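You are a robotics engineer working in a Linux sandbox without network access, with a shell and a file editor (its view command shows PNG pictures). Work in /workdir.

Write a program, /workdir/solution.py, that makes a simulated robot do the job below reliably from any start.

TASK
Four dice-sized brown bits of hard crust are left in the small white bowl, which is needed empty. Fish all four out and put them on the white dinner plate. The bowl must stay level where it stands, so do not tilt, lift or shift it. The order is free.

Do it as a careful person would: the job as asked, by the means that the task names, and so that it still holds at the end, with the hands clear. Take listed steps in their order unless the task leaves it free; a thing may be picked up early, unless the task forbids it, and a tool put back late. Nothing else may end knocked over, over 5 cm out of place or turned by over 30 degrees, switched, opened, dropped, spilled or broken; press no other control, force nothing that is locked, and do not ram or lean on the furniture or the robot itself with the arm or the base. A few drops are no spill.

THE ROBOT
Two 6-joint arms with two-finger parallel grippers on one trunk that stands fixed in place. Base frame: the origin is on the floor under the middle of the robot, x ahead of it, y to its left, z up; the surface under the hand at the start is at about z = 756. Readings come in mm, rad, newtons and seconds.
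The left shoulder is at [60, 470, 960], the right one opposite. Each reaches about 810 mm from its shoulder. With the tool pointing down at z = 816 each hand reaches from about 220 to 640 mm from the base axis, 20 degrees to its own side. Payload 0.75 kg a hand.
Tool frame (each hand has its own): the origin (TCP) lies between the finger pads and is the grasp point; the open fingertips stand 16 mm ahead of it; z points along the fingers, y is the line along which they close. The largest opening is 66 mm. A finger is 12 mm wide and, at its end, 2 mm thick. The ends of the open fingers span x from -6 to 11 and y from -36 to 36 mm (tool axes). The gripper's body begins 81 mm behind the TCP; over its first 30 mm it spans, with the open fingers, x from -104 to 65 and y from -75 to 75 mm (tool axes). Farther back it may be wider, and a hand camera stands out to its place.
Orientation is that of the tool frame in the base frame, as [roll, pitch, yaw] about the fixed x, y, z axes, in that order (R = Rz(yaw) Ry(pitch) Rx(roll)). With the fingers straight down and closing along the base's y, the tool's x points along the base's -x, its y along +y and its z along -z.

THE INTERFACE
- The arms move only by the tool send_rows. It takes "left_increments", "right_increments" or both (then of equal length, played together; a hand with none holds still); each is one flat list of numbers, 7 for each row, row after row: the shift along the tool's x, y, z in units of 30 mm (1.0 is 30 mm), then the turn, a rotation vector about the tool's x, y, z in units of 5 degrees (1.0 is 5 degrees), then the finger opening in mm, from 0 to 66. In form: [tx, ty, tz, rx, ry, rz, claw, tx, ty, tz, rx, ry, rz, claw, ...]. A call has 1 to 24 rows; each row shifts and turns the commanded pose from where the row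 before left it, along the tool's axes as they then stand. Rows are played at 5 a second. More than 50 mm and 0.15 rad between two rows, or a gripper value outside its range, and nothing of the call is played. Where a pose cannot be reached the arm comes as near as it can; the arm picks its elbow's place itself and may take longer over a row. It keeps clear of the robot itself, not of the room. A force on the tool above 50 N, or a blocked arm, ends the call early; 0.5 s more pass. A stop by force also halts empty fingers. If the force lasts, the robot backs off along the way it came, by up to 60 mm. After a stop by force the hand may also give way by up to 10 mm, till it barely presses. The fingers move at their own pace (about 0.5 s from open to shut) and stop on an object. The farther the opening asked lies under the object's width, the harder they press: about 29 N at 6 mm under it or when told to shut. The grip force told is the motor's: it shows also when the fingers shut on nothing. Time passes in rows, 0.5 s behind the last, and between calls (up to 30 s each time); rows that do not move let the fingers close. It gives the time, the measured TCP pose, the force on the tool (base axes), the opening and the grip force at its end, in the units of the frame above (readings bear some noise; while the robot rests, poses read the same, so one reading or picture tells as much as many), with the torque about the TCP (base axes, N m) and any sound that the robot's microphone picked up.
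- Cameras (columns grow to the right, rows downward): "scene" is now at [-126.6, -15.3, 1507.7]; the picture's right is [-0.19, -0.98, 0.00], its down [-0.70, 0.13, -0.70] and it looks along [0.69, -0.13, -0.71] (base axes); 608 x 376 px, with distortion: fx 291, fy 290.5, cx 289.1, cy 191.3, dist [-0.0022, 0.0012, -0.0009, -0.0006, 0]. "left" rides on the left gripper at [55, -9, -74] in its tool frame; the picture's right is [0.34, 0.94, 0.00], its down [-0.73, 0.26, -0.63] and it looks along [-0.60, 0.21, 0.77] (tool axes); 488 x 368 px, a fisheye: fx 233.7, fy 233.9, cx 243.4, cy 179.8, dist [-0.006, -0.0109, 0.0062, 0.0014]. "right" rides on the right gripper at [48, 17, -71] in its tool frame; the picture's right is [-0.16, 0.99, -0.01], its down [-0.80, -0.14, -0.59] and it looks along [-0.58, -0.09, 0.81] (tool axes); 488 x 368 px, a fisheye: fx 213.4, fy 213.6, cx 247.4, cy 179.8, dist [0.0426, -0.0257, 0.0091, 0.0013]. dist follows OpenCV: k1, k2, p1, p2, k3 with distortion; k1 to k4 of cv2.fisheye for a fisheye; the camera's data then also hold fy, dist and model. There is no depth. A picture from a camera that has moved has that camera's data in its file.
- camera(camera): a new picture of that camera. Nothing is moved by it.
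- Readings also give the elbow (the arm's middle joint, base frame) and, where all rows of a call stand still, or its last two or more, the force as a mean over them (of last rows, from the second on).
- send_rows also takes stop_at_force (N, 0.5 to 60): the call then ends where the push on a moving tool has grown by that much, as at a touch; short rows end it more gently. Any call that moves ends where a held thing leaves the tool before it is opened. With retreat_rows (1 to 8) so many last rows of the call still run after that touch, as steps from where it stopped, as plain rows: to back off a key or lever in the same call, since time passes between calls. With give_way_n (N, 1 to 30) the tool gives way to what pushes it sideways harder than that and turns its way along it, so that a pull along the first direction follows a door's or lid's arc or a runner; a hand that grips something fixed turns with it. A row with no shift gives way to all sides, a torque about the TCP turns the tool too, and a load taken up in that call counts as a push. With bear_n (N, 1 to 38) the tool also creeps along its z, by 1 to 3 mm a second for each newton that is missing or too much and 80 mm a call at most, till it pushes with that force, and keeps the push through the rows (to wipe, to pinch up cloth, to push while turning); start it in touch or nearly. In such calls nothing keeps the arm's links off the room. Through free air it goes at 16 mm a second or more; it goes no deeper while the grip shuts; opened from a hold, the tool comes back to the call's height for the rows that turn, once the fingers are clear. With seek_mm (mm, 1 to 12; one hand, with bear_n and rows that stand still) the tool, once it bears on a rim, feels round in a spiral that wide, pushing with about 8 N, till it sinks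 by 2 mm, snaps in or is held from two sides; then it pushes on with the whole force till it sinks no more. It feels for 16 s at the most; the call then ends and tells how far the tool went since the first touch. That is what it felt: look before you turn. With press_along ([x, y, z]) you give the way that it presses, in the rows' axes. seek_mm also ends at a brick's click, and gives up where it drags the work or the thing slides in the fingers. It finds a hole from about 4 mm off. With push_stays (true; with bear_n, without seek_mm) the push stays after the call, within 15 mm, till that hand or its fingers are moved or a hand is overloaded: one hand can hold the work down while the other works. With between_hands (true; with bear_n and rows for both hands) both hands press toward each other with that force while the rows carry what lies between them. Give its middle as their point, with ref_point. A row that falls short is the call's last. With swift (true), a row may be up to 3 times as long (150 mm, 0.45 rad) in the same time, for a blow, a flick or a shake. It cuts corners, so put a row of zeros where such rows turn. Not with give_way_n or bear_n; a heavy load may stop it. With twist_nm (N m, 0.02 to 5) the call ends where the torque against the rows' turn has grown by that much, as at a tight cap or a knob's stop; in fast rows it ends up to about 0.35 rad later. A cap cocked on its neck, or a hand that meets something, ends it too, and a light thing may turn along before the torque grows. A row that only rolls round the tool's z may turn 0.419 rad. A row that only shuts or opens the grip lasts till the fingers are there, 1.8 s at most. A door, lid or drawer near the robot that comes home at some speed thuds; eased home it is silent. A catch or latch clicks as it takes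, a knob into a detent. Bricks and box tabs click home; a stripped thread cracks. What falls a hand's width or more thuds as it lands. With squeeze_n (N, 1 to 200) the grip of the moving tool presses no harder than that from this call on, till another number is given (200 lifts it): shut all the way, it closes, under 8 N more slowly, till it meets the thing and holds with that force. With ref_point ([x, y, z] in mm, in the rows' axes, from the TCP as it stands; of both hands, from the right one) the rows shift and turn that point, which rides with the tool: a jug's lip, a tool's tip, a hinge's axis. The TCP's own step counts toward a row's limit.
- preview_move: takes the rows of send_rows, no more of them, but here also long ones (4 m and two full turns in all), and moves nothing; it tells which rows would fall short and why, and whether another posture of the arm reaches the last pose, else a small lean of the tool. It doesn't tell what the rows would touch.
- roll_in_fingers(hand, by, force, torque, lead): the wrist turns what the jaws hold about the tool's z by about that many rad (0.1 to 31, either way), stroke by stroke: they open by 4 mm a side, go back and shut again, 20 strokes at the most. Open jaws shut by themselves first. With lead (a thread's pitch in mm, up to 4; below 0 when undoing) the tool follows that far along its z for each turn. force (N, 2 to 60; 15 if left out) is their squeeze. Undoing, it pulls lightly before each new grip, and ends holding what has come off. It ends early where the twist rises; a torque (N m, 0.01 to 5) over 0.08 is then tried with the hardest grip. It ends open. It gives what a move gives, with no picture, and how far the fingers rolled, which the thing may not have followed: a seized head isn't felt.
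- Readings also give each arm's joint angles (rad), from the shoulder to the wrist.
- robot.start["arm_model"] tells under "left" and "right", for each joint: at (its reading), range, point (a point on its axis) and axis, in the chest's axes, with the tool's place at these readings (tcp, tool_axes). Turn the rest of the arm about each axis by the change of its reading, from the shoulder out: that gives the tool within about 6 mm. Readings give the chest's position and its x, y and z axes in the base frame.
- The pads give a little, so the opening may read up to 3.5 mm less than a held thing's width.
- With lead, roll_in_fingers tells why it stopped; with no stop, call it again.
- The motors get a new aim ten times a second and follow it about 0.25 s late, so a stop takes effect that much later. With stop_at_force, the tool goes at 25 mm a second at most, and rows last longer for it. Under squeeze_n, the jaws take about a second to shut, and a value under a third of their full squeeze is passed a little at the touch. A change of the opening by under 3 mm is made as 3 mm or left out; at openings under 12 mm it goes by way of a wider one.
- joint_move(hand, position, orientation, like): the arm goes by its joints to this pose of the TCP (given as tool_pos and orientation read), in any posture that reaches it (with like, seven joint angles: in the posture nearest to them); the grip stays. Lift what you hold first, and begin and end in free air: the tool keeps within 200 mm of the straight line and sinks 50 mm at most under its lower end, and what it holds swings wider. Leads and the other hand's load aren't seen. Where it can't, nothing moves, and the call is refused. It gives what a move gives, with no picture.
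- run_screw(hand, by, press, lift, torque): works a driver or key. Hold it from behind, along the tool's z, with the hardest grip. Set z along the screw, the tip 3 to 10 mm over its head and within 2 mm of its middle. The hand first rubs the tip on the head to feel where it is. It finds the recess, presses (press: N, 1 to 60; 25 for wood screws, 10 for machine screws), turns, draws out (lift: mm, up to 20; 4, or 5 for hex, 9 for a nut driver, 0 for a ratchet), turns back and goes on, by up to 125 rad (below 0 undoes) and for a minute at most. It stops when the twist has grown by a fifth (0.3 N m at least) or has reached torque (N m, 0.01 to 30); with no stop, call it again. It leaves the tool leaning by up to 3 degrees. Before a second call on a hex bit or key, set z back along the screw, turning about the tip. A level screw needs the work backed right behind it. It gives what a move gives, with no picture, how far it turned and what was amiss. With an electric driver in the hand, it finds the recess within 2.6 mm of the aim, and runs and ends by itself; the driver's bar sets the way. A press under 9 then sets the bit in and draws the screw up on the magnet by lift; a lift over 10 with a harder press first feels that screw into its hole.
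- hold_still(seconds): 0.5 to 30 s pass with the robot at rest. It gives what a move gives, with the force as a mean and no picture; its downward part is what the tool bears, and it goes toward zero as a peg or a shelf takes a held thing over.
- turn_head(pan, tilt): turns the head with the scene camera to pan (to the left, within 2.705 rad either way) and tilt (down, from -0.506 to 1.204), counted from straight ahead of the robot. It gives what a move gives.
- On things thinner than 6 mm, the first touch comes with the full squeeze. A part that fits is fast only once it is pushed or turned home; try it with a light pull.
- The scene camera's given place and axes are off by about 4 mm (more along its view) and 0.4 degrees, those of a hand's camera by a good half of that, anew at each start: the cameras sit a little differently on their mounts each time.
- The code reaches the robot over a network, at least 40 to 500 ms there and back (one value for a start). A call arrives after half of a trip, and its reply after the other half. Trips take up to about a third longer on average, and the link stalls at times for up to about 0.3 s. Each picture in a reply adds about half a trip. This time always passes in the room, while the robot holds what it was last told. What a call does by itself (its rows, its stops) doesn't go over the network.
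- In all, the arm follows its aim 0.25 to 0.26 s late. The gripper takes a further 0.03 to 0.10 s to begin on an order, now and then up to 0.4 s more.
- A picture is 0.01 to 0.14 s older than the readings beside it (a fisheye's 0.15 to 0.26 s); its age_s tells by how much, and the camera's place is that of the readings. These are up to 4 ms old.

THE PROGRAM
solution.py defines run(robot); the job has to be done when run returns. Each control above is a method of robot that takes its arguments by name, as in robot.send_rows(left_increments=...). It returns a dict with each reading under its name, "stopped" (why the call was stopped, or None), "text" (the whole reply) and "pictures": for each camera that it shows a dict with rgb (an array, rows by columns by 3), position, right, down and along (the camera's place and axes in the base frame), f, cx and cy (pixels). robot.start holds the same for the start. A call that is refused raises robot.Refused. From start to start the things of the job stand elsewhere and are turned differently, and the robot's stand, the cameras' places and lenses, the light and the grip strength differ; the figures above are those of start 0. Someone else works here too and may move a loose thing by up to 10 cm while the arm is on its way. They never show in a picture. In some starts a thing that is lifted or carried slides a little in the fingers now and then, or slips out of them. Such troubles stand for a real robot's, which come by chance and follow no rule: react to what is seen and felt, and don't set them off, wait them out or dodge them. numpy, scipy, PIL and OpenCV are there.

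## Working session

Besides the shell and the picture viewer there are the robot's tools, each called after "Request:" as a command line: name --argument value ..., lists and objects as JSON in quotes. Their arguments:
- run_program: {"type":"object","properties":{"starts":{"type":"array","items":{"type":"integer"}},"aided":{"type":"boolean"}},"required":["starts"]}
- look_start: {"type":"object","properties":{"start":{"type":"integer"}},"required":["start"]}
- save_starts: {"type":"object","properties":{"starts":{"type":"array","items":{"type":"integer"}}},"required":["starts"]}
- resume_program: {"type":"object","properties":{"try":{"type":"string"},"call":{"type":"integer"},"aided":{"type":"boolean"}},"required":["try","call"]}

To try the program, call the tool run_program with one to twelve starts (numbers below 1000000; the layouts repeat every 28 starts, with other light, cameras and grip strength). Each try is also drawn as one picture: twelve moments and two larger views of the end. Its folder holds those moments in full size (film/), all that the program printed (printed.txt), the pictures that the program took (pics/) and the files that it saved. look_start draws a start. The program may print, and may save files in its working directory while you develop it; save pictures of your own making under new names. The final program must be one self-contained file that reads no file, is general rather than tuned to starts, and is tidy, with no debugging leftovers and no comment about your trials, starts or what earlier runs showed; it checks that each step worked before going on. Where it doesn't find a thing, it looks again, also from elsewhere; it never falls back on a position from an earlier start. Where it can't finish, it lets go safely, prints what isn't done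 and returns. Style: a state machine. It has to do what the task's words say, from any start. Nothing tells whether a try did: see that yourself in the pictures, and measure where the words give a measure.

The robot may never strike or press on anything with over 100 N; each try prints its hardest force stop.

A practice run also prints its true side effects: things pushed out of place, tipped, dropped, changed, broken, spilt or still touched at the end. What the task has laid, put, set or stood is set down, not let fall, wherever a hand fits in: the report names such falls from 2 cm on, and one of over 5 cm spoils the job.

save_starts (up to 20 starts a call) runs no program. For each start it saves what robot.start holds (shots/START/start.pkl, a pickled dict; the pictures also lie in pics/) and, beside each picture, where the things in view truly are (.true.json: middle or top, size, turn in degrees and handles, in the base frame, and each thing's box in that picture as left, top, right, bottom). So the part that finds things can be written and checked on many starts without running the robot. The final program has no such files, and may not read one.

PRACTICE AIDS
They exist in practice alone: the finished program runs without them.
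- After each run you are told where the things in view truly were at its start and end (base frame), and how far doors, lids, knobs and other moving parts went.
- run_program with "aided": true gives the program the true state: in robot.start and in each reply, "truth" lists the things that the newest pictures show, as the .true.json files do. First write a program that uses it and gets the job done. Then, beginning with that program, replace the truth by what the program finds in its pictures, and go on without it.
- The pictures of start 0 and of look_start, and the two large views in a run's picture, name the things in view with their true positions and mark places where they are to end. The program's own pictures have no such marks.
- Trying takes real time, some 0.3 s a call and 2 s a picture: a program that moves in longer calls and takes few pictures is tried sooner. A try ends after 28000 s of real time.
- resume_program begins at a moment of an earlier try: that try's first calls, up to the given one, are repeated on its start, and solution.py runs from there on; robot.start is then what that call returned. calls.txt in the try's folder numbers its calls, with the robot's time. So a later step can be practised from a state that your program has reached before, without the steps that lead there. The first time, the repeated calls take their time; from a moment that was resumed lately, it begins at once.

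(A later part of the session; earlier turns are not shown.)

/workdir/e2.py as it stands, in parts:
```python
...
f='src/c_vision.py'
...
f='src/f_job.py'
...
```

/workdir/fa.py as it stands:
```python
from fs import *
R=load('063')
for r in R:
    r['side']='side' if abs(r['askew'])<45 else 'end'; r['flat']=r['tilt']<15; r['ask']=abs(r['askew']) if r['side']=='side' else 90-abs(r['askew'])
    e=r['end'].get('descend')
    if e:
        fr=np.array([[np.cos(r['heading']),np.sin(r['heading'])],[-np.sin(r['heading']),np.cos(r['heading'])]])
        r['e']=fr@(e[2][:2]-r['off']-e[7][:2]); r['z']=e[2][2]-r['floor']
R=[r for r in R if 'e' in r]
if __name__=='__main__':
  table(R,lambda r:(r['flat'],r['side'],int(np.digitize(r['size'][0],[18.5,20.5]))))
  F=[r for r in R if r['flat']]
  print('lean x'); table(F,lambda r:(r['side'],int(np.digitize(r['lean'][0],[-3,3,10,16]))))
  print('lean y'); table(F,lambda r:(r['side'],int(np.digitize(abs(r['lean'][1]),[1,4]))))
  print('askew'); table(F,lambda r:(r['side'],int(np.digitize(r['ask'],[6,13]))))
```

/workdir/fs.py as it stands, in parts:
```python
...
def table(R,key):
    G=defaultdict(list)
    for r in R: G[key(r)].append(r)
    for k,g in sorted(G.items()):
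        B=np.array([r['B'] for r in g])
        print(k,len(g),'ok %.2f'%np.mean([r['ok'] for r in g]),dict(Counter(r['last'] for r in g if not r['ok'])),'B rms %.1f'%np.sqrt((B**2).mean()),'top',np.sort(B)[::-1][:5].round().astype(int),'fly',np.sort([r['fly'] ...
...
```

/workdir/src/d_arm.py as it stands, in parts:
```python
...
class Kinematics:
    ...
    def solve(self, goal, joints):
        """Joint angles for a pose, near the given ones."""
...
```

View /tmp/s.png

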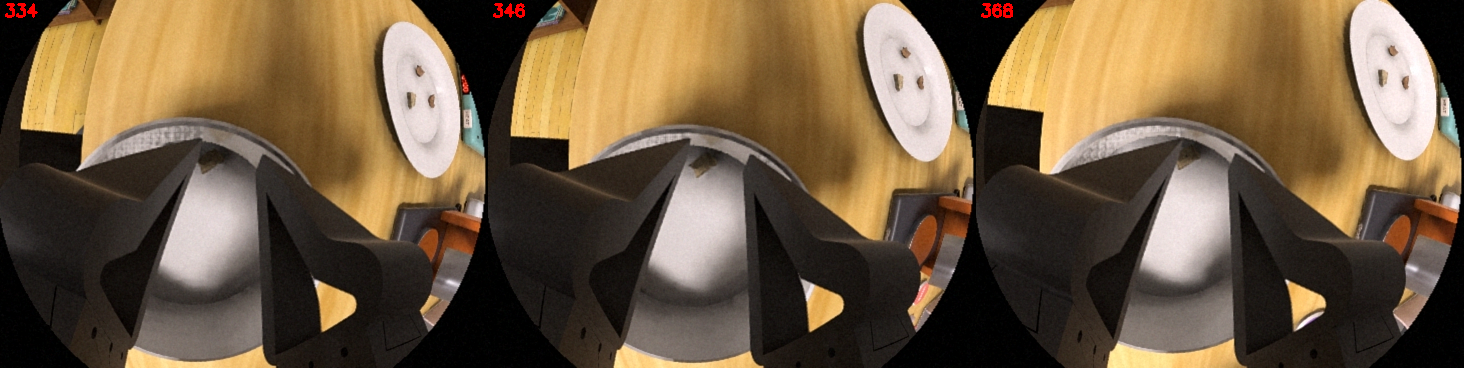

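```bash
cd /workdir && cat > fb.py <<'EOF'
from fa import *
def logit(rows,feats,y):
    X=np.array([[1]+[f(r) for f in feats.values()] for r in rows],float); Y=np.array([y(r) for r in rows],float)
    ids=sorted({(r['run'],tuple(r['size'])) for r in rows}); Z=np.array([[(r['run'],tuple(r['size']))==i for i in ids] for r in rows],float)
    n=X.shape[1]; X=np.c_[X,Z]; P=np.r_[np.full(n,1e-3),np.full(len(ids),1.)]; w=np.zeros(X.shape[1])
    for _ in range(30):
        p=1/(1+np.exp(-X@w)); H=X.T@(X*(p*(1-p))[:,None])+np.diag(P); w+=np.linalg.solve(H,X.T@(Y-p)-P*w)
    s=np.sqrt(np.diag(np.linalg.inv(H)))
    print(len(rows),' '.join(f'{k}={a:+.2f}({b:.2f})' for k,a,b in zip(['c',*feats],w,s)),'id sd %.2f'%w[n:].std())
for side in('side','end'):
    F=[r for r in R if r['flat'] and r['side']==side]
    ft=dict(size=lambda r:r['size'][0]-19,lx=lambda r:r['lean'][0]/10,lx2=lambda r:(r['lean'][0]/10)**2,ly=lambda r:abs(r['lean'][1])/5,ask=lambda r:(r['ask']/10)**2,ex=lambda r:r['e'][0],ex2=lambda r:r['e'][0]**2/4,ey=lambda r:abs(r['e'][1]),z=lambda r:r['z'])
    logit(F,ft,lambda r:r['ok'])
    print(np.mean([r['e'] for r in F],0),np.std([r['e'] for r in F],0))
    table(F,lambda r:int(np.digitize(r['e'][0],[-3,-1.5,0,1.5,3])))
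G=defaultdict(list)
for r in R:
    if r['flat']: G[r['run'][9:],tuple(map(int,r['size']))].append(r)
for k,g in sorted(G.items(),key=lambda x:x[0][1]): print(k,*['%s %d/%d'%(s[0],sum(r['ok'] for r in g if r['side']==s),sum(r['side']==s for r in g)) for s in('side','end')],end=' | ')
EOF
python fb.py | sed -E "s/\{.*\}//"
```

```text
603 c=+1.63(0.29) size=+0.17(0.09) lx=-0.57(0.19) lx2=+0.22(0.12) ly=+0.23(0.23) ask=-0.13(0.04) ex=-0.14(0.12) ex2=+0.12(0.15) ey=-0.08(0.06) z=-0.65(0.12) id sd 1.06
[-0.5 -0.2] [1.6 2. ]
0 28 ok 0.64  B rms 2.7 top [6 6 5 4 4] fly [28 17 12  7  6] F 1
1 146 ok 0.64  B rms 4.3 top [41 12 10 10  8] fly [32 32 31 30 23] F 1
2 188 ok 0.65  B rms 3.0 top [18 17 14  9  8] fly [34 22 20 18 17] F 2
3 171 ok 0.79  B rms 2.5 top [13 10  8  6  6] fly [24 14 12 11  9] F 2
4 65 ok 0.77  B rms 2.3 top [9 4 4 4 4] fly [16 12  6  5  5] F 0
5 5 ok 0.60  B rms 0.6 top [1 0 0 0 0] fly [6 3 0 0 0] F 0
158 c=+0.16(0.46) size=-0.18(0.16) lx=-0.28(0.33) lx2=-0.03(0.19) ly=+0.17(0.45) ask=-0.07(0.07) ex=-0.22(0.19) ex2=-0.02(0.16) ey=+0.04(0.17) z=-0.35(0.20) id sd 0.64
[-0.9 -0.4] [1.8 1.7]
0 13 ok 0.38  B rms 2.8 top [7 4 4 3 2] fly [21  7  7  4  4] F 0
1 45 ok 0.47  B rms 2.0 top [6 5 4 3 3] fly [9 8 7 7 6] F 0
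2 62 ok 0.39  B rms 2.4 top [11  5  4  4  4] fly [30 16 13 12 11] F 1
3 27 ok 0.48  B rms 2.0 top [4 4 4 3 3] fly [16 12  7  7  6] F 0
4 9 ok 0.33  B rms 2.1 top [4 4 2 1 1] fly [30 27 18  7  3] F 0
5 2 ok 0.50  B rms 4.7 top [6 3] fly [14  0] F 0
('29', (17, 11, 8)) s 12/13 e 7/14 | ('33', (17, 11, 8)) s 5/11 e 3/10 | ('38', (17, 11, 8)) s 3/5 e 1/2 | ('40', (17, 11, 8)) s 7/10 e 4/6 | ('47', (17, 11, 8)) s 14/16 e 4/11 | ('48', (17, 11, 8)) s 0/3 e 0/3 | ('50', (17, 11, 8)) s 13/24 e 0/5 | ('57', (17, 11, 8)) s 10/13 e 5/14 | ('47', (18, 12, 7)) s 3/7 e 1/9 | ('29', (18, 12, 8)) s 15/19 e 7/10 | ('33', (18, 12, 8)) s 2/9 e 6/7 | ('36', (18, 12, 8)) s 0/1 e 0/0 | ('40', (18, 12, 8)) s 4/21 e 5/7 | ('57', (18, 12, 8)) s 4/7 e 3/6 | ('58', (18, 12, 8)) s 13/16 e 2/8 | ('58', (18, 12, 9)) s 2/10 e 5/6 | ('38', (19, 11, 8)) s 7/8 e 1/2 | ('50', (19, 11, 8)) s 5/23 e 2/3 | ('48', (19, 12, 8)) s 2/3 e 0/0 | ('38', (19, 13, 7)) s 0/1 e 0/2 | ('36', (19, 13, 8)) s 0/18 e 1/6 | ('50', (19, 13, 8)) s 3/13 e 4/6 | ('29', (20, 12, 8)) s 10/10 e 0/0 | ('47', (20, 12, 8)) s 22/24 e 2/2 | ('57', (20, 12, 8)) s 22/25 e 1/1 | ('58', (20, 12, 8)) s 26/28 e 1/1 | ('36', (20, 12, 9)) s 31/34 e 1/1 | ('38', (21, 11, 8)) s 21/24 e 0/1 | ('58', (21, 11, 8)) s 4/4 e 0/3 | ('33', (21, 12, 8)) s 8/8 e 0/0 | ('48', (21, 13, 8)) s 10/10 e 0/0 | ('40', (21, 13, 9)) s 29/30 e 1/1 | ('29', (22, 12, 8)) s 19/24 e 0/0 | ('40', (22, 12, 8)) s 17/23 e 0/0 | ('57', (22, 12, 8)) s 8/11 e 0/1 | ('47', (23, 13, 7)) s 2/6 e 0/0 | ('50', (23, 13, 8)) s 21/24 e 0/2 | ('33', (24, 13, 8)) s 9/19 e 0/2 | ('36', (24, 13, 8)) s 25/34 e 0/0 | ('48', (24, 13, 8)) s 13/14 e 0/6 | 
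```

```bash
cd /workdir && cat > fc.py <<'EOF'
from fa import *
F=[r for r in R if r['flat'] and r['side']=='side']
table(F,lambda r:int(np.digitize(r['lean'][0],[-16,-10,-4,-1,1,4,10,16])))
for r in R:
    z=np.array([s[2][2] for s in r['steps'] if s[0]=='descend']); k=np.argmax(np.diff(z)>.5) if (np.diff(z)>.5).any() else -1
    r['dz']=z[-1]-z[:k+1].min() if k>=0 else 0; r['z0']=z[:k+1].min()-r['floor']-5.3*abs(np.sin(np.radians(r['lean'][0])))-12*abs(np.sin(np.radians(r['lean'][1]))) if k>=0 else 0
F=[r for r in R if r['flat']]
print('dz'); table(F,lambda r:int(np.digitize(r['dz'],[-1,-.4,0,.4,1,2])))
print('z0'); table(F,lambda r:int(np.digitize(r['z0'],[-1,-.4,.4,1,2,4])))
print('grip after pinch'); table([r for r in F if 'pinch' in r['end'] and r['side']=='side'],lambda r:int(np.digitize(r['end']['pinch'][3]-r['size'][1],[-5,-3.5,-2.5,-1.5,-.5,.5])))
print('held at up'); table([r for r in R if 'rise' in r['end']],lambda r:(r['side'],int(np.digitize(r['end']['up'][4],[3,5,8,14]))))
EOF
python fc.py | sed -E "s/\{.*\}//"
```

```text
0 6 ok 1.00  B rms 1.2 top [2 1 1 1 0] fly [0 0 0 0 0] F 0
1 95 ok 0.83  B rms 2.5 top [13  6  5  4  4] fly [8 7 6 5 4] F 1
2 75 ok 0.79  B rms 2.0 top [4 4 4 3 3] fly [16  8  7  4  4] F 0
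3 26 ok 0.65  B rms 1.9 top [4 4 3 3 3] fly [24 20 12  9  4] F 1
4 51 ok 0.80  B rms 3.3 top [17  9  8  4  4] fly [22 11  9  6  5] F 2
5 50 ok 0.64  B rms 2.0 top [7 6 4 4 4] fly [34 30  9  9  5] F 0
6 121 ok 0.67  B rms 2.9 top [14 10 10  6  6] fly [18 17 15 10 10] F 0
7 110 ok 0.63  B rms 2.6 top [9 8 8 6 5] fly [32 31 20 18 16] F 0
8 69 ok 0.54  B rms 6.1 top [41 18 12 10  6] fly [32 28 23 19 18] F 2
dz
0 20 ok 0.50  B rms 2.2 top [6 4 3 2 2] fly [14  9  4  4  4] F 1
1 46 ok 0.70  B rms 2.7 top [10  9  5  4  4] fly [16  9  8  6  6] F 1
2 249 ok 0.66  B rms 2.8 top [18 14 12  8  6] fly [30 28 23 20 17] F 3
3 363 ok 0.65  B rms 3.4 top [41 17 13 11 10] fly [34 32 32 31 30] F 2
4 76 ok 0.58  B rms 2.4 top [10  8  7  5  4] fly [18 18 15 11 10] F 0
5 6 ok 0.17  B rms 2.2 top [4 3 1 0 0] fly [8 4 2 1 1] F 0
6 1 ok 0.00  B rms 1.0 top [1] fly [7] F 0
z0
0 37 ok 0.57  B rms 4.0 top [18  8  6  6  4] fly [21 18  9  7  7] F 1
1 145 ok 0.71  B rms 2.1 top [7 5 5 5 4] fly [34 30 23 20 18] F 2
2 443 ok 0.66  B rms 2.6 top [17 13 12 10 10] fly [32 31 30 28 27] F 2
3 86 ok 0.62  B rms 5.2 top [41 14 11  6  6] fly [32 30 11 11 10] F 0
4 17 ok 0.65  B rms 2.2 top [7 4 2 2 1] fly [20  7  5  4  1] F 0
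5 8 ok 0.25  B rms 1.3 top [2 2 1 1 1] fly [12  4  4  4  2] F 1
6 25 ok 0.20  B rms 3.1 top [9 8 4 4 4] fly [14  9  7  6  4] F 1
grip after pinch
0 15 ok 0.00  B rms 11.4 top [41  9  8  6  5] fly [28  9  8  6  6] F 1
1 34 ok 0.21  B rms 4.7 top [17 10 10  6  5] fly [22  9  7  6  5] F 1
2 72 ok 0.57  B rms 2.4 top [10  6  5  4  4] fly [32 31 16 12  5] F 0
3 139 ok 0.86  B rms 1.9 top [4 4 4 4 4] fly [20 18 17 12 10] F 2
4 93 ok 0.88  B rms 1.8 top [8 5 4 4 4] fly [34 15  6  4  4] F 0
5 14 ok 0.71  B rms 2.2 top [4 3 3 2 2] fly [20 17  4  1  0] F 0
6 12 ok 0.50  B rms 3.5 top [8 5 4 4 3] fly [32 19 18 18  4] F 0
held at up
('end', 0) 11 ok 0.91  B rms 2.7 top [6 4 4 2 1] fly [4 0 0 0 0] F 0
('end', 1) 80 ok 0.91  B rms 1.8 top [5 4 4 4 4] fly [30 27 21 18 16] F 0
('end', 2) 28 ok 1.00  B rms 1.7 top [4 4 3 3 2] fly [0 0 0 0 0] F 0
('end', 4) 1 ok 1.00  B rms 2.8 top [3] fly [0] F 0
('side', 0) 42 ok 0.93  B rms 2.4 top [10  4  4  4  3] fly [23 17 17  0  0] F 0
('side', 1) 199 ok 0.95  B rms 2.2 top [16  8  6  6  4] fly [34 20 20 20 20] F 0
('side', 2) 147 ok 0.97  B rms 2.0 top [10  6  5  4  4] fly [34 18 16  3  0] F 0
('side', 3) 106 ok 0.97  B rms 2.2 top [8 6 4 4 4] fly [32 18 15  0  0] F 0
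('side', 4) 29 ok 1.00  B rms 2.3 top [5 5 4 4 3] fly [0 0 0 0 0] F 0
```

```bash
cd /workdir && ls && wc -l src/*.py && cat src/a_head.py src/b_geometry.py src/c_vision.py
```

```text
armmodel.py
bowlmoves.py
brief.sh
bt.py
callat.py
cam.py
crumbs.py
dev.py
drift.py
drift2.py
drop.py
e.py
e1.py
e2.py
e3.py
e4.py
ed.py
exp10.py
exp11.py
exp2.py
exp3.py
exp4.py
exp5.py
exp6.py
exp7.py
exp8.py
exp9.py
explib.py
expw.py
fa.py
farm.py
fb.py
fc.py
fs.py
fv1.py
gg.sh
gs.sh
gst2.py
gstat.py
jshow.py
kin.py
lays.py
lib.py
mk_tab.py
moved.py
old
one.py
pc.py
pics
pm.py
probe.py
ps.py
runs
seg.sh
segs.sh
sheet.py
shots
show.py
showbits.py
solution.py
src
start0
t_56.py
t_along.py
t_cal.py
t_cam.py
t_clut.py
t_corr.py
t_dbg.py
t_drag.py
t_drag2.py
t_drag3.py
t_drag4.py
t_lay.py
t_lay2.py
t_off.py
t_place.py
t_plan.py
t_pnp.py
t_pnp2.py
t_rim.py
t_rival.py
t_scene.py
t_shape.py
t_shape2.py
t_size.py
t_tab.py
t_tab0.py
t_tab2.py
t_tab3.py
t_tab4.py
t_tab5.py
t_tall.py
t_wall.py
tabcases.pkl
tools_common.py
   64 src/a_head.py
  118 src/b_geometry.py
  306 src/c_vision.py
  320 src/d_arm.py
  181 src/e_plan.py
  408 src/f_job.py
 1397 total
"""Fish four bits of crust out of a small bowl and set them down on a dinner plate.

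The scene camera finds the two dishes; the hand camera then measures the bowl and
guides the fingertips to each bit. Floors are found by touch. Lengths are in mm and
angles in rad throughout.
"""
from collections import Counter
from copy import copy
from dataclasses import dataclass, field, replace
from enum import Enum, auto
from functools import cache, cached_property

import cv2
import numpy as np
from scipy import ndimage
from scipy.optimize import least_squares, linear_sum_assignment
from scipy.spatial.transform import Rotation

# The robot.
JOINTS = [0, 1, 3, 4, 5, 6]
SHOULDER, ELBOW, WRIST = 1, 2, [3, 4]
JITTER = np.array([2.0, 3.0, 5.0, 2.5, 3.5, 3.0]) / 1000
LEAST_ELBOW_BEND = 0.68
MOST_ROLL = 2.8
TIP = np.array([3.0, 0.0, 16.0])
WIDE_OPEN = 66.0
# A hard grip would shoot a bit away, so it is pinched lightly, from close by and toward an
# opening that is not much too small for its breadth or its length.
SIDE_PINCH = 4.5
END_PINCH = 10.5
SQUEEZE = 4.0
HARD_GRIP = 22.0
# How far a pinched bit may sag between the fingers.
BIT_SAG = 5.5
# Sections of a finger: height over its tip, back edge, front edge, thickness.
FINGER = np.array([(0, -5, 5.5, 1.2), (45, -24, 15.5, 22.2), (52, -27, 22, 25.3), (58, -30, 25, 25.3),
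                   (68, -30, 23, 25.3), (90, -30, 20, 25.3)])
# Half the outline of the hand's underside (camera, rail, bracket), from the fingertips in tool axes.
PALM = np.array([(64, 0, -80), (64, 30, -80), (22, 35, -95), (22, 75, -95), (-35, 75, -95),
                 (-42, 35, -97), (-48, 35, -112), (-120, 35, -112), (-120, 0, -112)])

# Rough sizes, which serve only to begin the search.
TABLE = 760.0
BOWL_RADIUS = 69.0
BOWL_SHAPE = 0.76
PLATE_RADIUS = 92.0
PLATE_HEIGHT = 24.0
WALL = 6.5
BASE = 4.5
LIP = 5.5
BITS = 4
BIT_HEIGHT = 8.0
BIT_AREA = 170.0
# The height allowed for bulky things that stand near the dishes, and how far they may overhang.
TALL = 260.0
OVERHANG = 58.0

# Colours: the least light of anything pale, and what tells white from brown in logarithmic red, green, blue.
DARK = 65
PALE = np.float32([-0.5, -0.5, 1])

# Plans are weighed by a cost; an upright pinch across a bit with room all round costs nothing.
RAKE_COST = 5.5
MOST_COST = 150.0


# ---------------------------------------------------------------- geometry

def unit(angle):
    return np.stack([np.cos(angle), np.sin(angle)], -1)


def bearing(vector):
    return np.arctan2(vector[..., 1], vector[..., 0])


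def length(vector):
    return np.linalg.norm(vector, axis=-1)


def wrap(angle):
    return (angle + np.pi) % (2 * np.pi) - np.pi


def at_height(xy, z):
    xy = np.asarray(xy, float)
    return np.concatenate([xy, np.broadcast_to(z, xy.shape[:-1])[..., None]], -1)


def meet_level(eye, rays, z):
    return eye[:2] + rays[:, :2] * (z - eye[2]) / rays[:, 2:]


def grid(centre, half, step):
    axis = np.arange(-half, half + step / 2, step)
    return np.stack(np.meshgrid(axis, axis), -1) + centre


def disc(centre, radius, step):
    points = grid(centre, step * (radius // step), step).reshape(-1, 2)
    return points[length(points - centre) <= radius]


def turn(vector):
    return Rotation.from_rotvec(vector).as_matrix()


def turn_vector(matrix):
    return Rotation.from_matrix(matrix).as_rotvec()


def leaning(lean):
    """The turn that tips the upright toward lean, by the angle that is its length."""
    return turn(np.cross([0, 0, 1], at_height(lean, 0)))


def pointing_down(heading, lean=(0.0, 0.0)):
    """Tool axes with the hand camera looking along heading and the wrist leant toward lean."""
    return leaning(lean) @ turn(np.multiply.outer(heading, [0, 0, 1])) @ np.diag([-1.0, 1.0, -1.0])


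@dataclass
class Pose:
    """Where the middle of the fingertips is, and the tool's axes; or a whole stack of both."""
    tip: np.ndarray
    axes: np.ndarray

    def __getitem__(self, index):
        return Pose(self.tip[index], self.axes[index])

    @property
    def xy(self):
        return self.tip[..., :2]

    @property
    def z(self):
        return self.tip[..., 2]

    @property
    def lean(self):
        up = -self.axes[:, 2]
        return unit(bearing(up)) * np.arctan2(length(up[:2]), up[2])

    @property
    def heading(self):
        return bearing(-leaning(-self.lean) @ self.axes[:, 0])

    def place(self, points):
        return self.tip[..., None, :] + points @ np.swapaxes(self.axes, -1, -2)

    def at(self, z):
        return Pose(at_height(self.xy, z), self.axes)

    def angle_to(self, other):
        return np.arccos(np.clip(((self.axes * other.axes).sum((-1, -2)) - 1) / 2, -1, 1))

    def toward(self, other, part):
        return Pose(self.tip + part * (other.tip - self.tip),
                    self.axes @ turn(part * turn_vector(self.axes.T @ other.axes)))


def finger_corners(opening, heights):
    """Corners of the fingers' sections in tool axes, by finger and height; the outer two come last."""
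    back, front, thick = (np.interp(heights, FINGER[:, 0], column) for column in FINGER.T[1:])
    one = np.stack([np.stack([x, opening / 2 + y, -heights], -1)
                    for y in (0 * thick, thick) for x in (back, front)], 1)
    return np.array([one * [1, -1, 1], one])


def fingertips(opening):
    return finger_corners(opening, np.zeros(1)).reshape(-1, 3)


def finger_edges(opening):
    return finger_corners(opening, np.r_[0:36:12, 36:72:5, 75.0])[:, :, 2:].reshape(-1, 3)


@cache
def palm_edges():
    half = np.concatenate([np.linspace(a, b, int(length(b - a) / 12) + 1, endpoint=False)
                           for a, b in zip(PALM, PALM[1:])])
    return np.concatenate([half, half * [1, -1, 1]])


# ---------------------------------------------------------------- vision

class View:
    """One picture with its camera model."""

    def __init__(self, picture):
        rgb = np.asarray(picture["rgb"], np.float32)
        self.position = np.array(picture["position"], float)
        axes = np.array([picture["right"], picture["down"], picture["along"]], float).T
        self.axes = Rotation.from_matrix(axes).as_matrix()
        self.focal = np.array([picture["f"], picture.get("fy", picture["f"])], float)
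        self.middle = np.array([picture["cx"], picture["cy"]], float)
        self.dist = np.array(picture.get("dist", np.zeros(5)), float)
        self.fisheye = picture.get("model") == "fisheye"
        self.colour = np.log(cv2.GaussianBlur(rgb, (0, 0), 0.7) + 8)
        self.grey = self.colour.mean(2)
        self.pale = self.colour @ PALE
        self.light = rgb.max(2)
        self.hidden = np.float32(cv2.blur(self.light, (5, 5)) < 10)

    def project(self, points):
        x, y, z = np.moveaxis((points - self.position) @ self.axes, -1, 0)
        k = self.dist
        if self.fisheye:
            off = np.hypot(x, y) + 1e-9
            angle = np.arctan2(off, z)
            scale = angle * np.polyval([k[3], k[2], k[1], k[0], 1], angle ** 2) / off
            flat = [x * scale, y * scale]
        else:
            z = np.maximum(z, np.hypot(x, y) / 3 + 1e-9)
            x, y = x / z, y / z
            r2 = x * x + y * y
            scale = np.polyval([k[4], k[1], k[0], 1], r2)
            flat = [x * scale + 2 * k[2] * x * y + k[3] * (r2 + 2 * x * x),
                    y * scale + 2 * k[3] * x * y + k[2] * (r2 + 2 * y * y)]
        return np.stack(flat, -1) * self.focal + self.middle

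    def pixel_size(self, point):
        return length(point - self.position) / self.focal[0]

    def shows(self, pixels):
        return sample(self.hidden, pixels, 1.0) < 0.5


def sample(image, pixels, outside=None):
    mode = {"mode": "nearest"} if outside is None else {"mode": "constant", "cval": outside}
    return ndimage.map_coordinates(image, [pixels[..., 1], pixels[..., 0]], order=1, **mode)


def round_kernel(size):
    return cv2.getStructuringElement(cv2.MORPH_ELLIPSE, (int(size) | 1,) * 2)


def finger_mask(view, pose, opening):
    mask = np.zeros(view.light.shape, np.uint8)
    for sections in view.project(pose.place(finger_corners(opening, np.linspace(0, 90, 15)))):
        for pair in zip(sections, sections[1:]):
            cv2.fillConvexPoly(mask, cv2.convexHull(np.int32(np.concatenate(pair) * 16)), 1, shift=4)
    return np.float32(mask)


def finger_evidence(view, pose, opening, shifts):
    """How well the outline of the fingertips lies on dark-to-light edges, for each shift in pixels."""
    mask = cv2.GaussianBlur(finger_mask(view, pose, opening), (0, 0), 1.2)
    points = np.argwhere(np.abs(mask - 0.5) < 0.18)[:, ::-1]
    points = points[length(points[:, None] - view.project(pose.place(fingertips(opening)))).min(1) < 16]
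    inward = unit(bearing(np.stack([sample(slope, points) for slope in np.gradient(mask)[::-1]], -1)))
    inner, outer = (sample(view.grey, shifts[:, None] + points + gap * inward) for gap in (1.7, -0.7))
    return np.tanh((outer - inner) / 0.5).mean(1)


@dataclass
class Dish:
    """A round white dish; side is the height of its outside, if that shows, as a part of the radius."""
    xy: np.ndarray | None
    radius: float
    rim: float
    floor: float
    side: float = 0.0
    quality: float = 0.0

    def holds(self, xy):
        return length(xy - self.xy) < self.radius

    def hides(self, xy, eye):
        """Whether the dish stands between an eye and these places on the table."""
        parts = np.linspace(0, (self.rim + LIP - self.floor) / (eye[2] - self.floor), 6)
        return np.any([self.holds(xy + part * (eye[:2] - xy)) for part in parts], axis=0)

    def clearance(self, points, inside):
        """How far points are from the wall, for a hand that reaches inside or beside it."""
        out, over = length(points[..., :2] - self.xy), points[..., 2] - self.rim - LIP
        beside = np.where(inside, self.radius - WALL + 0.11 * np.minimum(over, 0) - out, out - self.radius)
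        return np.where(over > 0, np.hypot(np.maximum(beside, 0), over), beside).min(-1)


ROUGH_BOWL = Dish(None, BOWL_RADIUS, TABLE + BOWL_SHAPE * BOWL_RADIUS, TABLE + BASE, BOWL_SHAPE)
ROUGH_PLATE = Dish(None, PLATE_RADIUS, TABLE + PLATE_HEIGHT, TABLE + BASE)


def outline(view, dish, xy, radius, count):
    """Directions, scales and heights of the dish's outline: its rim, or its foot where its side shows."""
    out = unit(np.linspace(0, 2 * np.pi, count, endpoint=False))
    beyond = (view.position[:2] - xy) @ out.T - radius
    drop = dish.side * radius
    foot = beyond * drop > 0.03 * radius * (view.position[2] - dish.rim)
    return out, np.where(foot, 0.97, 1.0), np.where(foot, dish.rim - drop, dish.rim)


def outline_score(view, dish, centres, radius):
    out, scale, z = outline(view, dish, centres, radius, 32)
    inner, outer = (view.project(at_height(centres[:, None] + out * (radius * scale + gap)[..., None], z))
                    for gap in (-8, 8))
    seen = view.shows(inner) & view.shows(outer)
    white, light = sample(view.pale, inner), sample(view.light, inner)
    edge = white - sample(view.pale, outer) - 0.5 * np.abs(white - np.median(white, axis=1, keepdims=True))
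    counts = seen & (light > 0.4 * np.median(view.light[view.light > DARK]))
    return (np.clip(edge / 0.12, -0.3, 1) * counts).sum(1) / np.maximum(seen.sum(1), 14)


def rim_edges(view, dish, reach):
    """Where white ends, on spokes across the outline; also how many spokes are in view."""
    out, scale, z = outline(view, dish, dish.xy, dish.radius, 120)
    pixel = view.pixel_size(at_height(dish.xy, dish.rim))
    radii = dish.radius * scale[:, None] + np.arange(-reach - 3 * pixel, reach + 3 * pixel, pixel / 4)
    pixels = view.project(at_height(dish.xy + out[:, None] * radii[..., None], z[:, None]))
    fall = -16 * ndimage.gaussian_filter1d(sample(view.pale, pixels), 4, axis=1, order=1, mode="nearest")
    best = np.arange(len(out)), np.argmax(fall, axis=1)
    seen = ndimage.minimum_filter1d(view.shows(pixels), 17, axis=1)[best]
    good = seen & (fall[best] > 0.06) & (sample(view.light, pixels[best[0], np.maximum(best[1] - 12, 0)]) > DARK)
    return (dish.xy + out * radii[best][:, None])[good], scale[good], seen.sum()


def fit_dish(view, dish, resize):
    pixel = view.pixel_size(at_height(dish.xy, dish.rim))
    for reach in (10, 6, 3):
        points, scale, seen = rim_edges(view, dish, reach)
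        if len(points) < 16:
            return replace(dish, quality=0.0)
        fit = least_squares(lambda v: length(points - dish.xy - v[:2]) - (dish.radius + v[2:].sum()) * scale,
                            np.zeros(2 + resize), loss="cauchy", f_scale=max(pixel, reach / 4))
        quality = np.sum(np.abs(fit.fun) < 1.5 + pixel) / max(seen, 48)
        dish = replace(dish, xy=dish.xy + fit.x[:2], radius=dish.radius + fit.x[2:].sum(), quality=quality)
    return dish


def find_dish(view, dish, centres, spread=0.0):
    """The best match for the dish round the given centres, its size free by the part spread; or None."""
    radii = np.unique(dish.radius * (1 + spread * np.array([-0.5, 0, 0.5])))
    scores = np.array([outline_score(view, dish, centres, radius) for radius in radii])
    score, size = scores.max(0), scores.argmax(0)
    found, merit = None, 0.0
    for _ in range(4):
        best = np.argmax(score)
        if score[best] < 0.25:
            break
        fit = fit_dish(view, replace(dish, xy=centres[best], radius=radii[size[best]]), spread > 0)
        if abs(fit.radius / dish.radius - 1) <= spread and fit.quality > 0.45 and fit.quality * score[best] > merit:
            found, merit = fit, fit.quality * score[best]
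        score[length(centres - centres[best]) < dish.radius / 2] = 0
    return found


def has_moved(view, dish):
    points, _, seen = rim_edges(view, dish, 12)
    return seen > 12 and len(points) < 0.5 * seen


def rim_drift(first, last, dish, direction):
    """How far the dish went along a direction between two views; endless if too little of its rim shows."""
    before, after = (rim_edges(view, dish, 10)[0] - dish.xy for view in (first, last))
    old, new = np.nonzero(np.abs(bearing(before)[:, None] - bearing(after)) < 0.01)
    facing, gain = unit(bearing(after[new])) @ direction, length(after[new]) - length(before[old])
    telling = np.abs(facing) > 0.5
    return np.median(gain[telling] / facing[telling]) if telling.sum() > 2 else np.inf


@dataclass
class Bit:
    """The points of a bit's footprint, and the plans that were tried on it."""
    points: np.ndarray
    attempts: list = field(default_factory=list)

    @cached_property
    def xy(self):
        return self.points.mean(0)

    @cached_property
    def direction(self):
        _, (first, second), angle = cv2.minAreaRect(np.float32(self.points))
        box = np.radians(angle + 90 * (second > first))
        spread = bearing(np.linalg.eigh(np.cov(self.points.T))[1][:, 1])
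        return bearing(unit(2 * box) + unit(2 * spread)) / 2

    @cached_property
    def stubby(self):
        """From 0 for a slender bit to 1 for a short or broad one, whose ends give a better hold than its sides."""
        long, broad = np.sqrt(12 * np.linalg.eigvalsh(np.cov(self.points.T)))[::-1]
        tile = np.interp(broad, [8.8, 9.8], [0, 1]) * np.interp(long / broad, [1.58, 1.72], [1, 0])
        return max(tile, np.interp(long, [14.8, 15.8], [1, 0]))

    def between_fingers(self, frame):
        """The middle and the width of the part that lies between fingers which close along frame[1]."""
        along, across = frame @ (self.points - self.xy).T
        across = across[np.abs(along) < 7]
        return self.xy + frame[1] * (across.max() + across.min()) / 2, np.ptp(across) + 1.2


def recognise(bits, earlier):
    """Hands on what was tried to the bits of a new picture, most of which lie where they lay."""
    moves = np.reshape([length(bit.xy - old.xy) for bit in bits for old in earlier], (len(bits), len(earlier)))
    for new, old in zip(*linear_sum_assignment(np.sqrt(moves))):
        bits[new].attempts = earlier[old].attempts
    return bits


def split_bits(mask, xy, step):
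    """The patches of a mask; one that is too large for a single bit is cut across its length."""
    labels, count = ndimage.label(mask)
    bits = []
    for label in range(1, count + 1):
        patch = Bit(xy[labels == label])
        size = len(patch.points) * step ** 2 / BIT_AREA
        if 0.25 < size < BITS + 1:
            order = np.argsort(patch.points @ unit(patch.direction))
            bits += [Bit(part) for part in np.array_split(patch.points[order], max(int(size + 0.4), 1))]
    return bits


def find_bits(view, image, centre, radius, floor):
    """Small patches that are low in the image; a footprint is what the outlines at two heights share."""
    step = 0.5
    xy = grid(centre, radius, step)
    low, high = (view.project(at_height(xy, floor + part * BIT_HEIGHT)) for part in (0.3, 0.7))
    level = np.maximum(sample(image, low), sample(image, high))
    seen = view.shows(low) & (length(xy - centre) < radius)
    smooth = np.float32(np.where(seen, ndimage.uniform_filter(level, 5), -9))
    depth = (cv2.morphologyEx(smooth, cv2.MORPH_CLOSE, round_kernel(24 / step)) - level) * seen
    peak = ndimage.maximum_filter(ndimage.uniform_filter(depth, 9), 17)
    mask = ndimage.binary_fill_holes((depth > 0.5 * peak) & (peak > 0.14))
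    return split_bits(ndimage.binary_opening(mask, iterations=3), xy, step)


def bits_in(view, dish, floor):
    """Brown things on white china."""
    bits = find_bits(view, view.pale, dish.xy, dish.radius - 9, floor)
    return [bit for bit in bits if length(bit.xy - dish.xy) < dish.radius - 13]


def sharp_slopes(colour, bare):
    """The colours' slopes along x and y without those of soft shadows, measured by the wood's own spread."""
    bare = bare[..., None, None]
    slopes = bare * np.stack([ndimage.gaussian_filter(colour, (1, 1, 0), by) for by in ((0, 1, 0), (1, 0, 0))], -1)
    slopes -= bare * ndimage.gaussian_filter(slopes, (3, 3, 0, 0))
    usual = np.concatenate(np.moveaxis(slopes[bare[..., 0, 0]], -1, 0))
    usual = usual[length(usual) <= np.percentile(length(usual), 85)]
    return np.linalg.inv(np.linalg.cholesky(np.cov(usual.T) + 1e-6 * np.eye(3))) @ slopes


def fit_box(slopes, middle):
    """The bit-sized rectangle near a cell of the slopes that has most edge under its sides, and how much."""
    spots, inner = disc(middle, 7, 1.2), grid(np.zeros(2), 12, 0.5).reshape(-1, 2)
    sizes = np.array([(long, broad) for long in (7, 8.5, 10, 11.5) for broad in (4.8, 6.2)])
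    best, most = None, -1.0
    for angle in np.radians(np.arange(0, 180, 10)):
        frame, score = unit(angle + np.array([0, np.pi / 2])), 0.0
        for k in (0, 1):
            side = np.roll(np.c_[np.ones(6), np.linspace(-0.8, 0.8, 6)], k, 1)
            points = spots[:, None, None] + (np.r_[side, -side] * sizes[:, None]) @ frame
            score += np.log1p(sample(length(slopes @ frame[k]), points)).mean(2) / 2
        if score.max() > most:
            spot, size = np.unravel_index(np.argmax(score), score.shape)
            best, most = spots[spot] + inner[(np.abs(inner) < sizes[size]).all(1)] @ frame, score.max()
    return best, np.expm1(most)


def bits_on_table(view, centre, radius, table, dishes):
    """Small brownish things with sharp edges and bare table round them."""
    xy = grid(centre, radius + 30, 1.0)
    pixels = view.project(at_height(xy, table + BIT_HEIGHT / 2))
    seen = view.shows(pixels) & ~np.any([dish.hides(xy, view.position) for dish in dishes], axis=0)
    if seen.sum() < 10 * BIT_AREA:
        return []
    colour = np.stack([sample(view.colour[..., k], pixels) for k in range(3)], -1)
    tint = colour - colour.mean(2, keepdims=True)
    wood = np.median(tint[seen & (tint @ PALE <= np.median(tint[seen] @ PALE))], axis=0)
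    foreign = ~seen | (length(tint - wood) > 0.45 * length(wood))
    bulky = ndimage.binary_dilation(ndimage.binary_opening(foreign, round_kernel(19)), iterations=12, mask=foreign)
    bare = ~ndimage.binary_dilation(bulky | ~seen, round_kernel(9))
    if bare.sum() < 10 * BIT_AREA:
        return []
    slopes = sharp_slopes(colour, bare)
    steep = length(length(slopes))
    busy = np.expm1(ndimage.gaussian_filter(np.log1p(steep), 6))
    bits = []
    for cell in zip(*np.nonzero((busy == ndimage.maximum_filter(busy, 19)) & (busy > 4.5))):
        off = length(xy - xy[cell])
        core, ring = off < 7, np.abs(off - 19) < 3
        if length(xy[cell] - centre) < radius and bare[core].all() and bare[ring].mean() > 0.5:
            points, edge = fit_box(slopes, np.array(cell[::-1]))
            brownish = np.median(length(tint[core] - wood)) < max(0.3, 0.75 * length(wood))
            if brownish and edge > max(7, 2.6 * np.median(steep[ring & bare])):
                bits.append(Bit(points + xy[0, 0]))
    return bits
```

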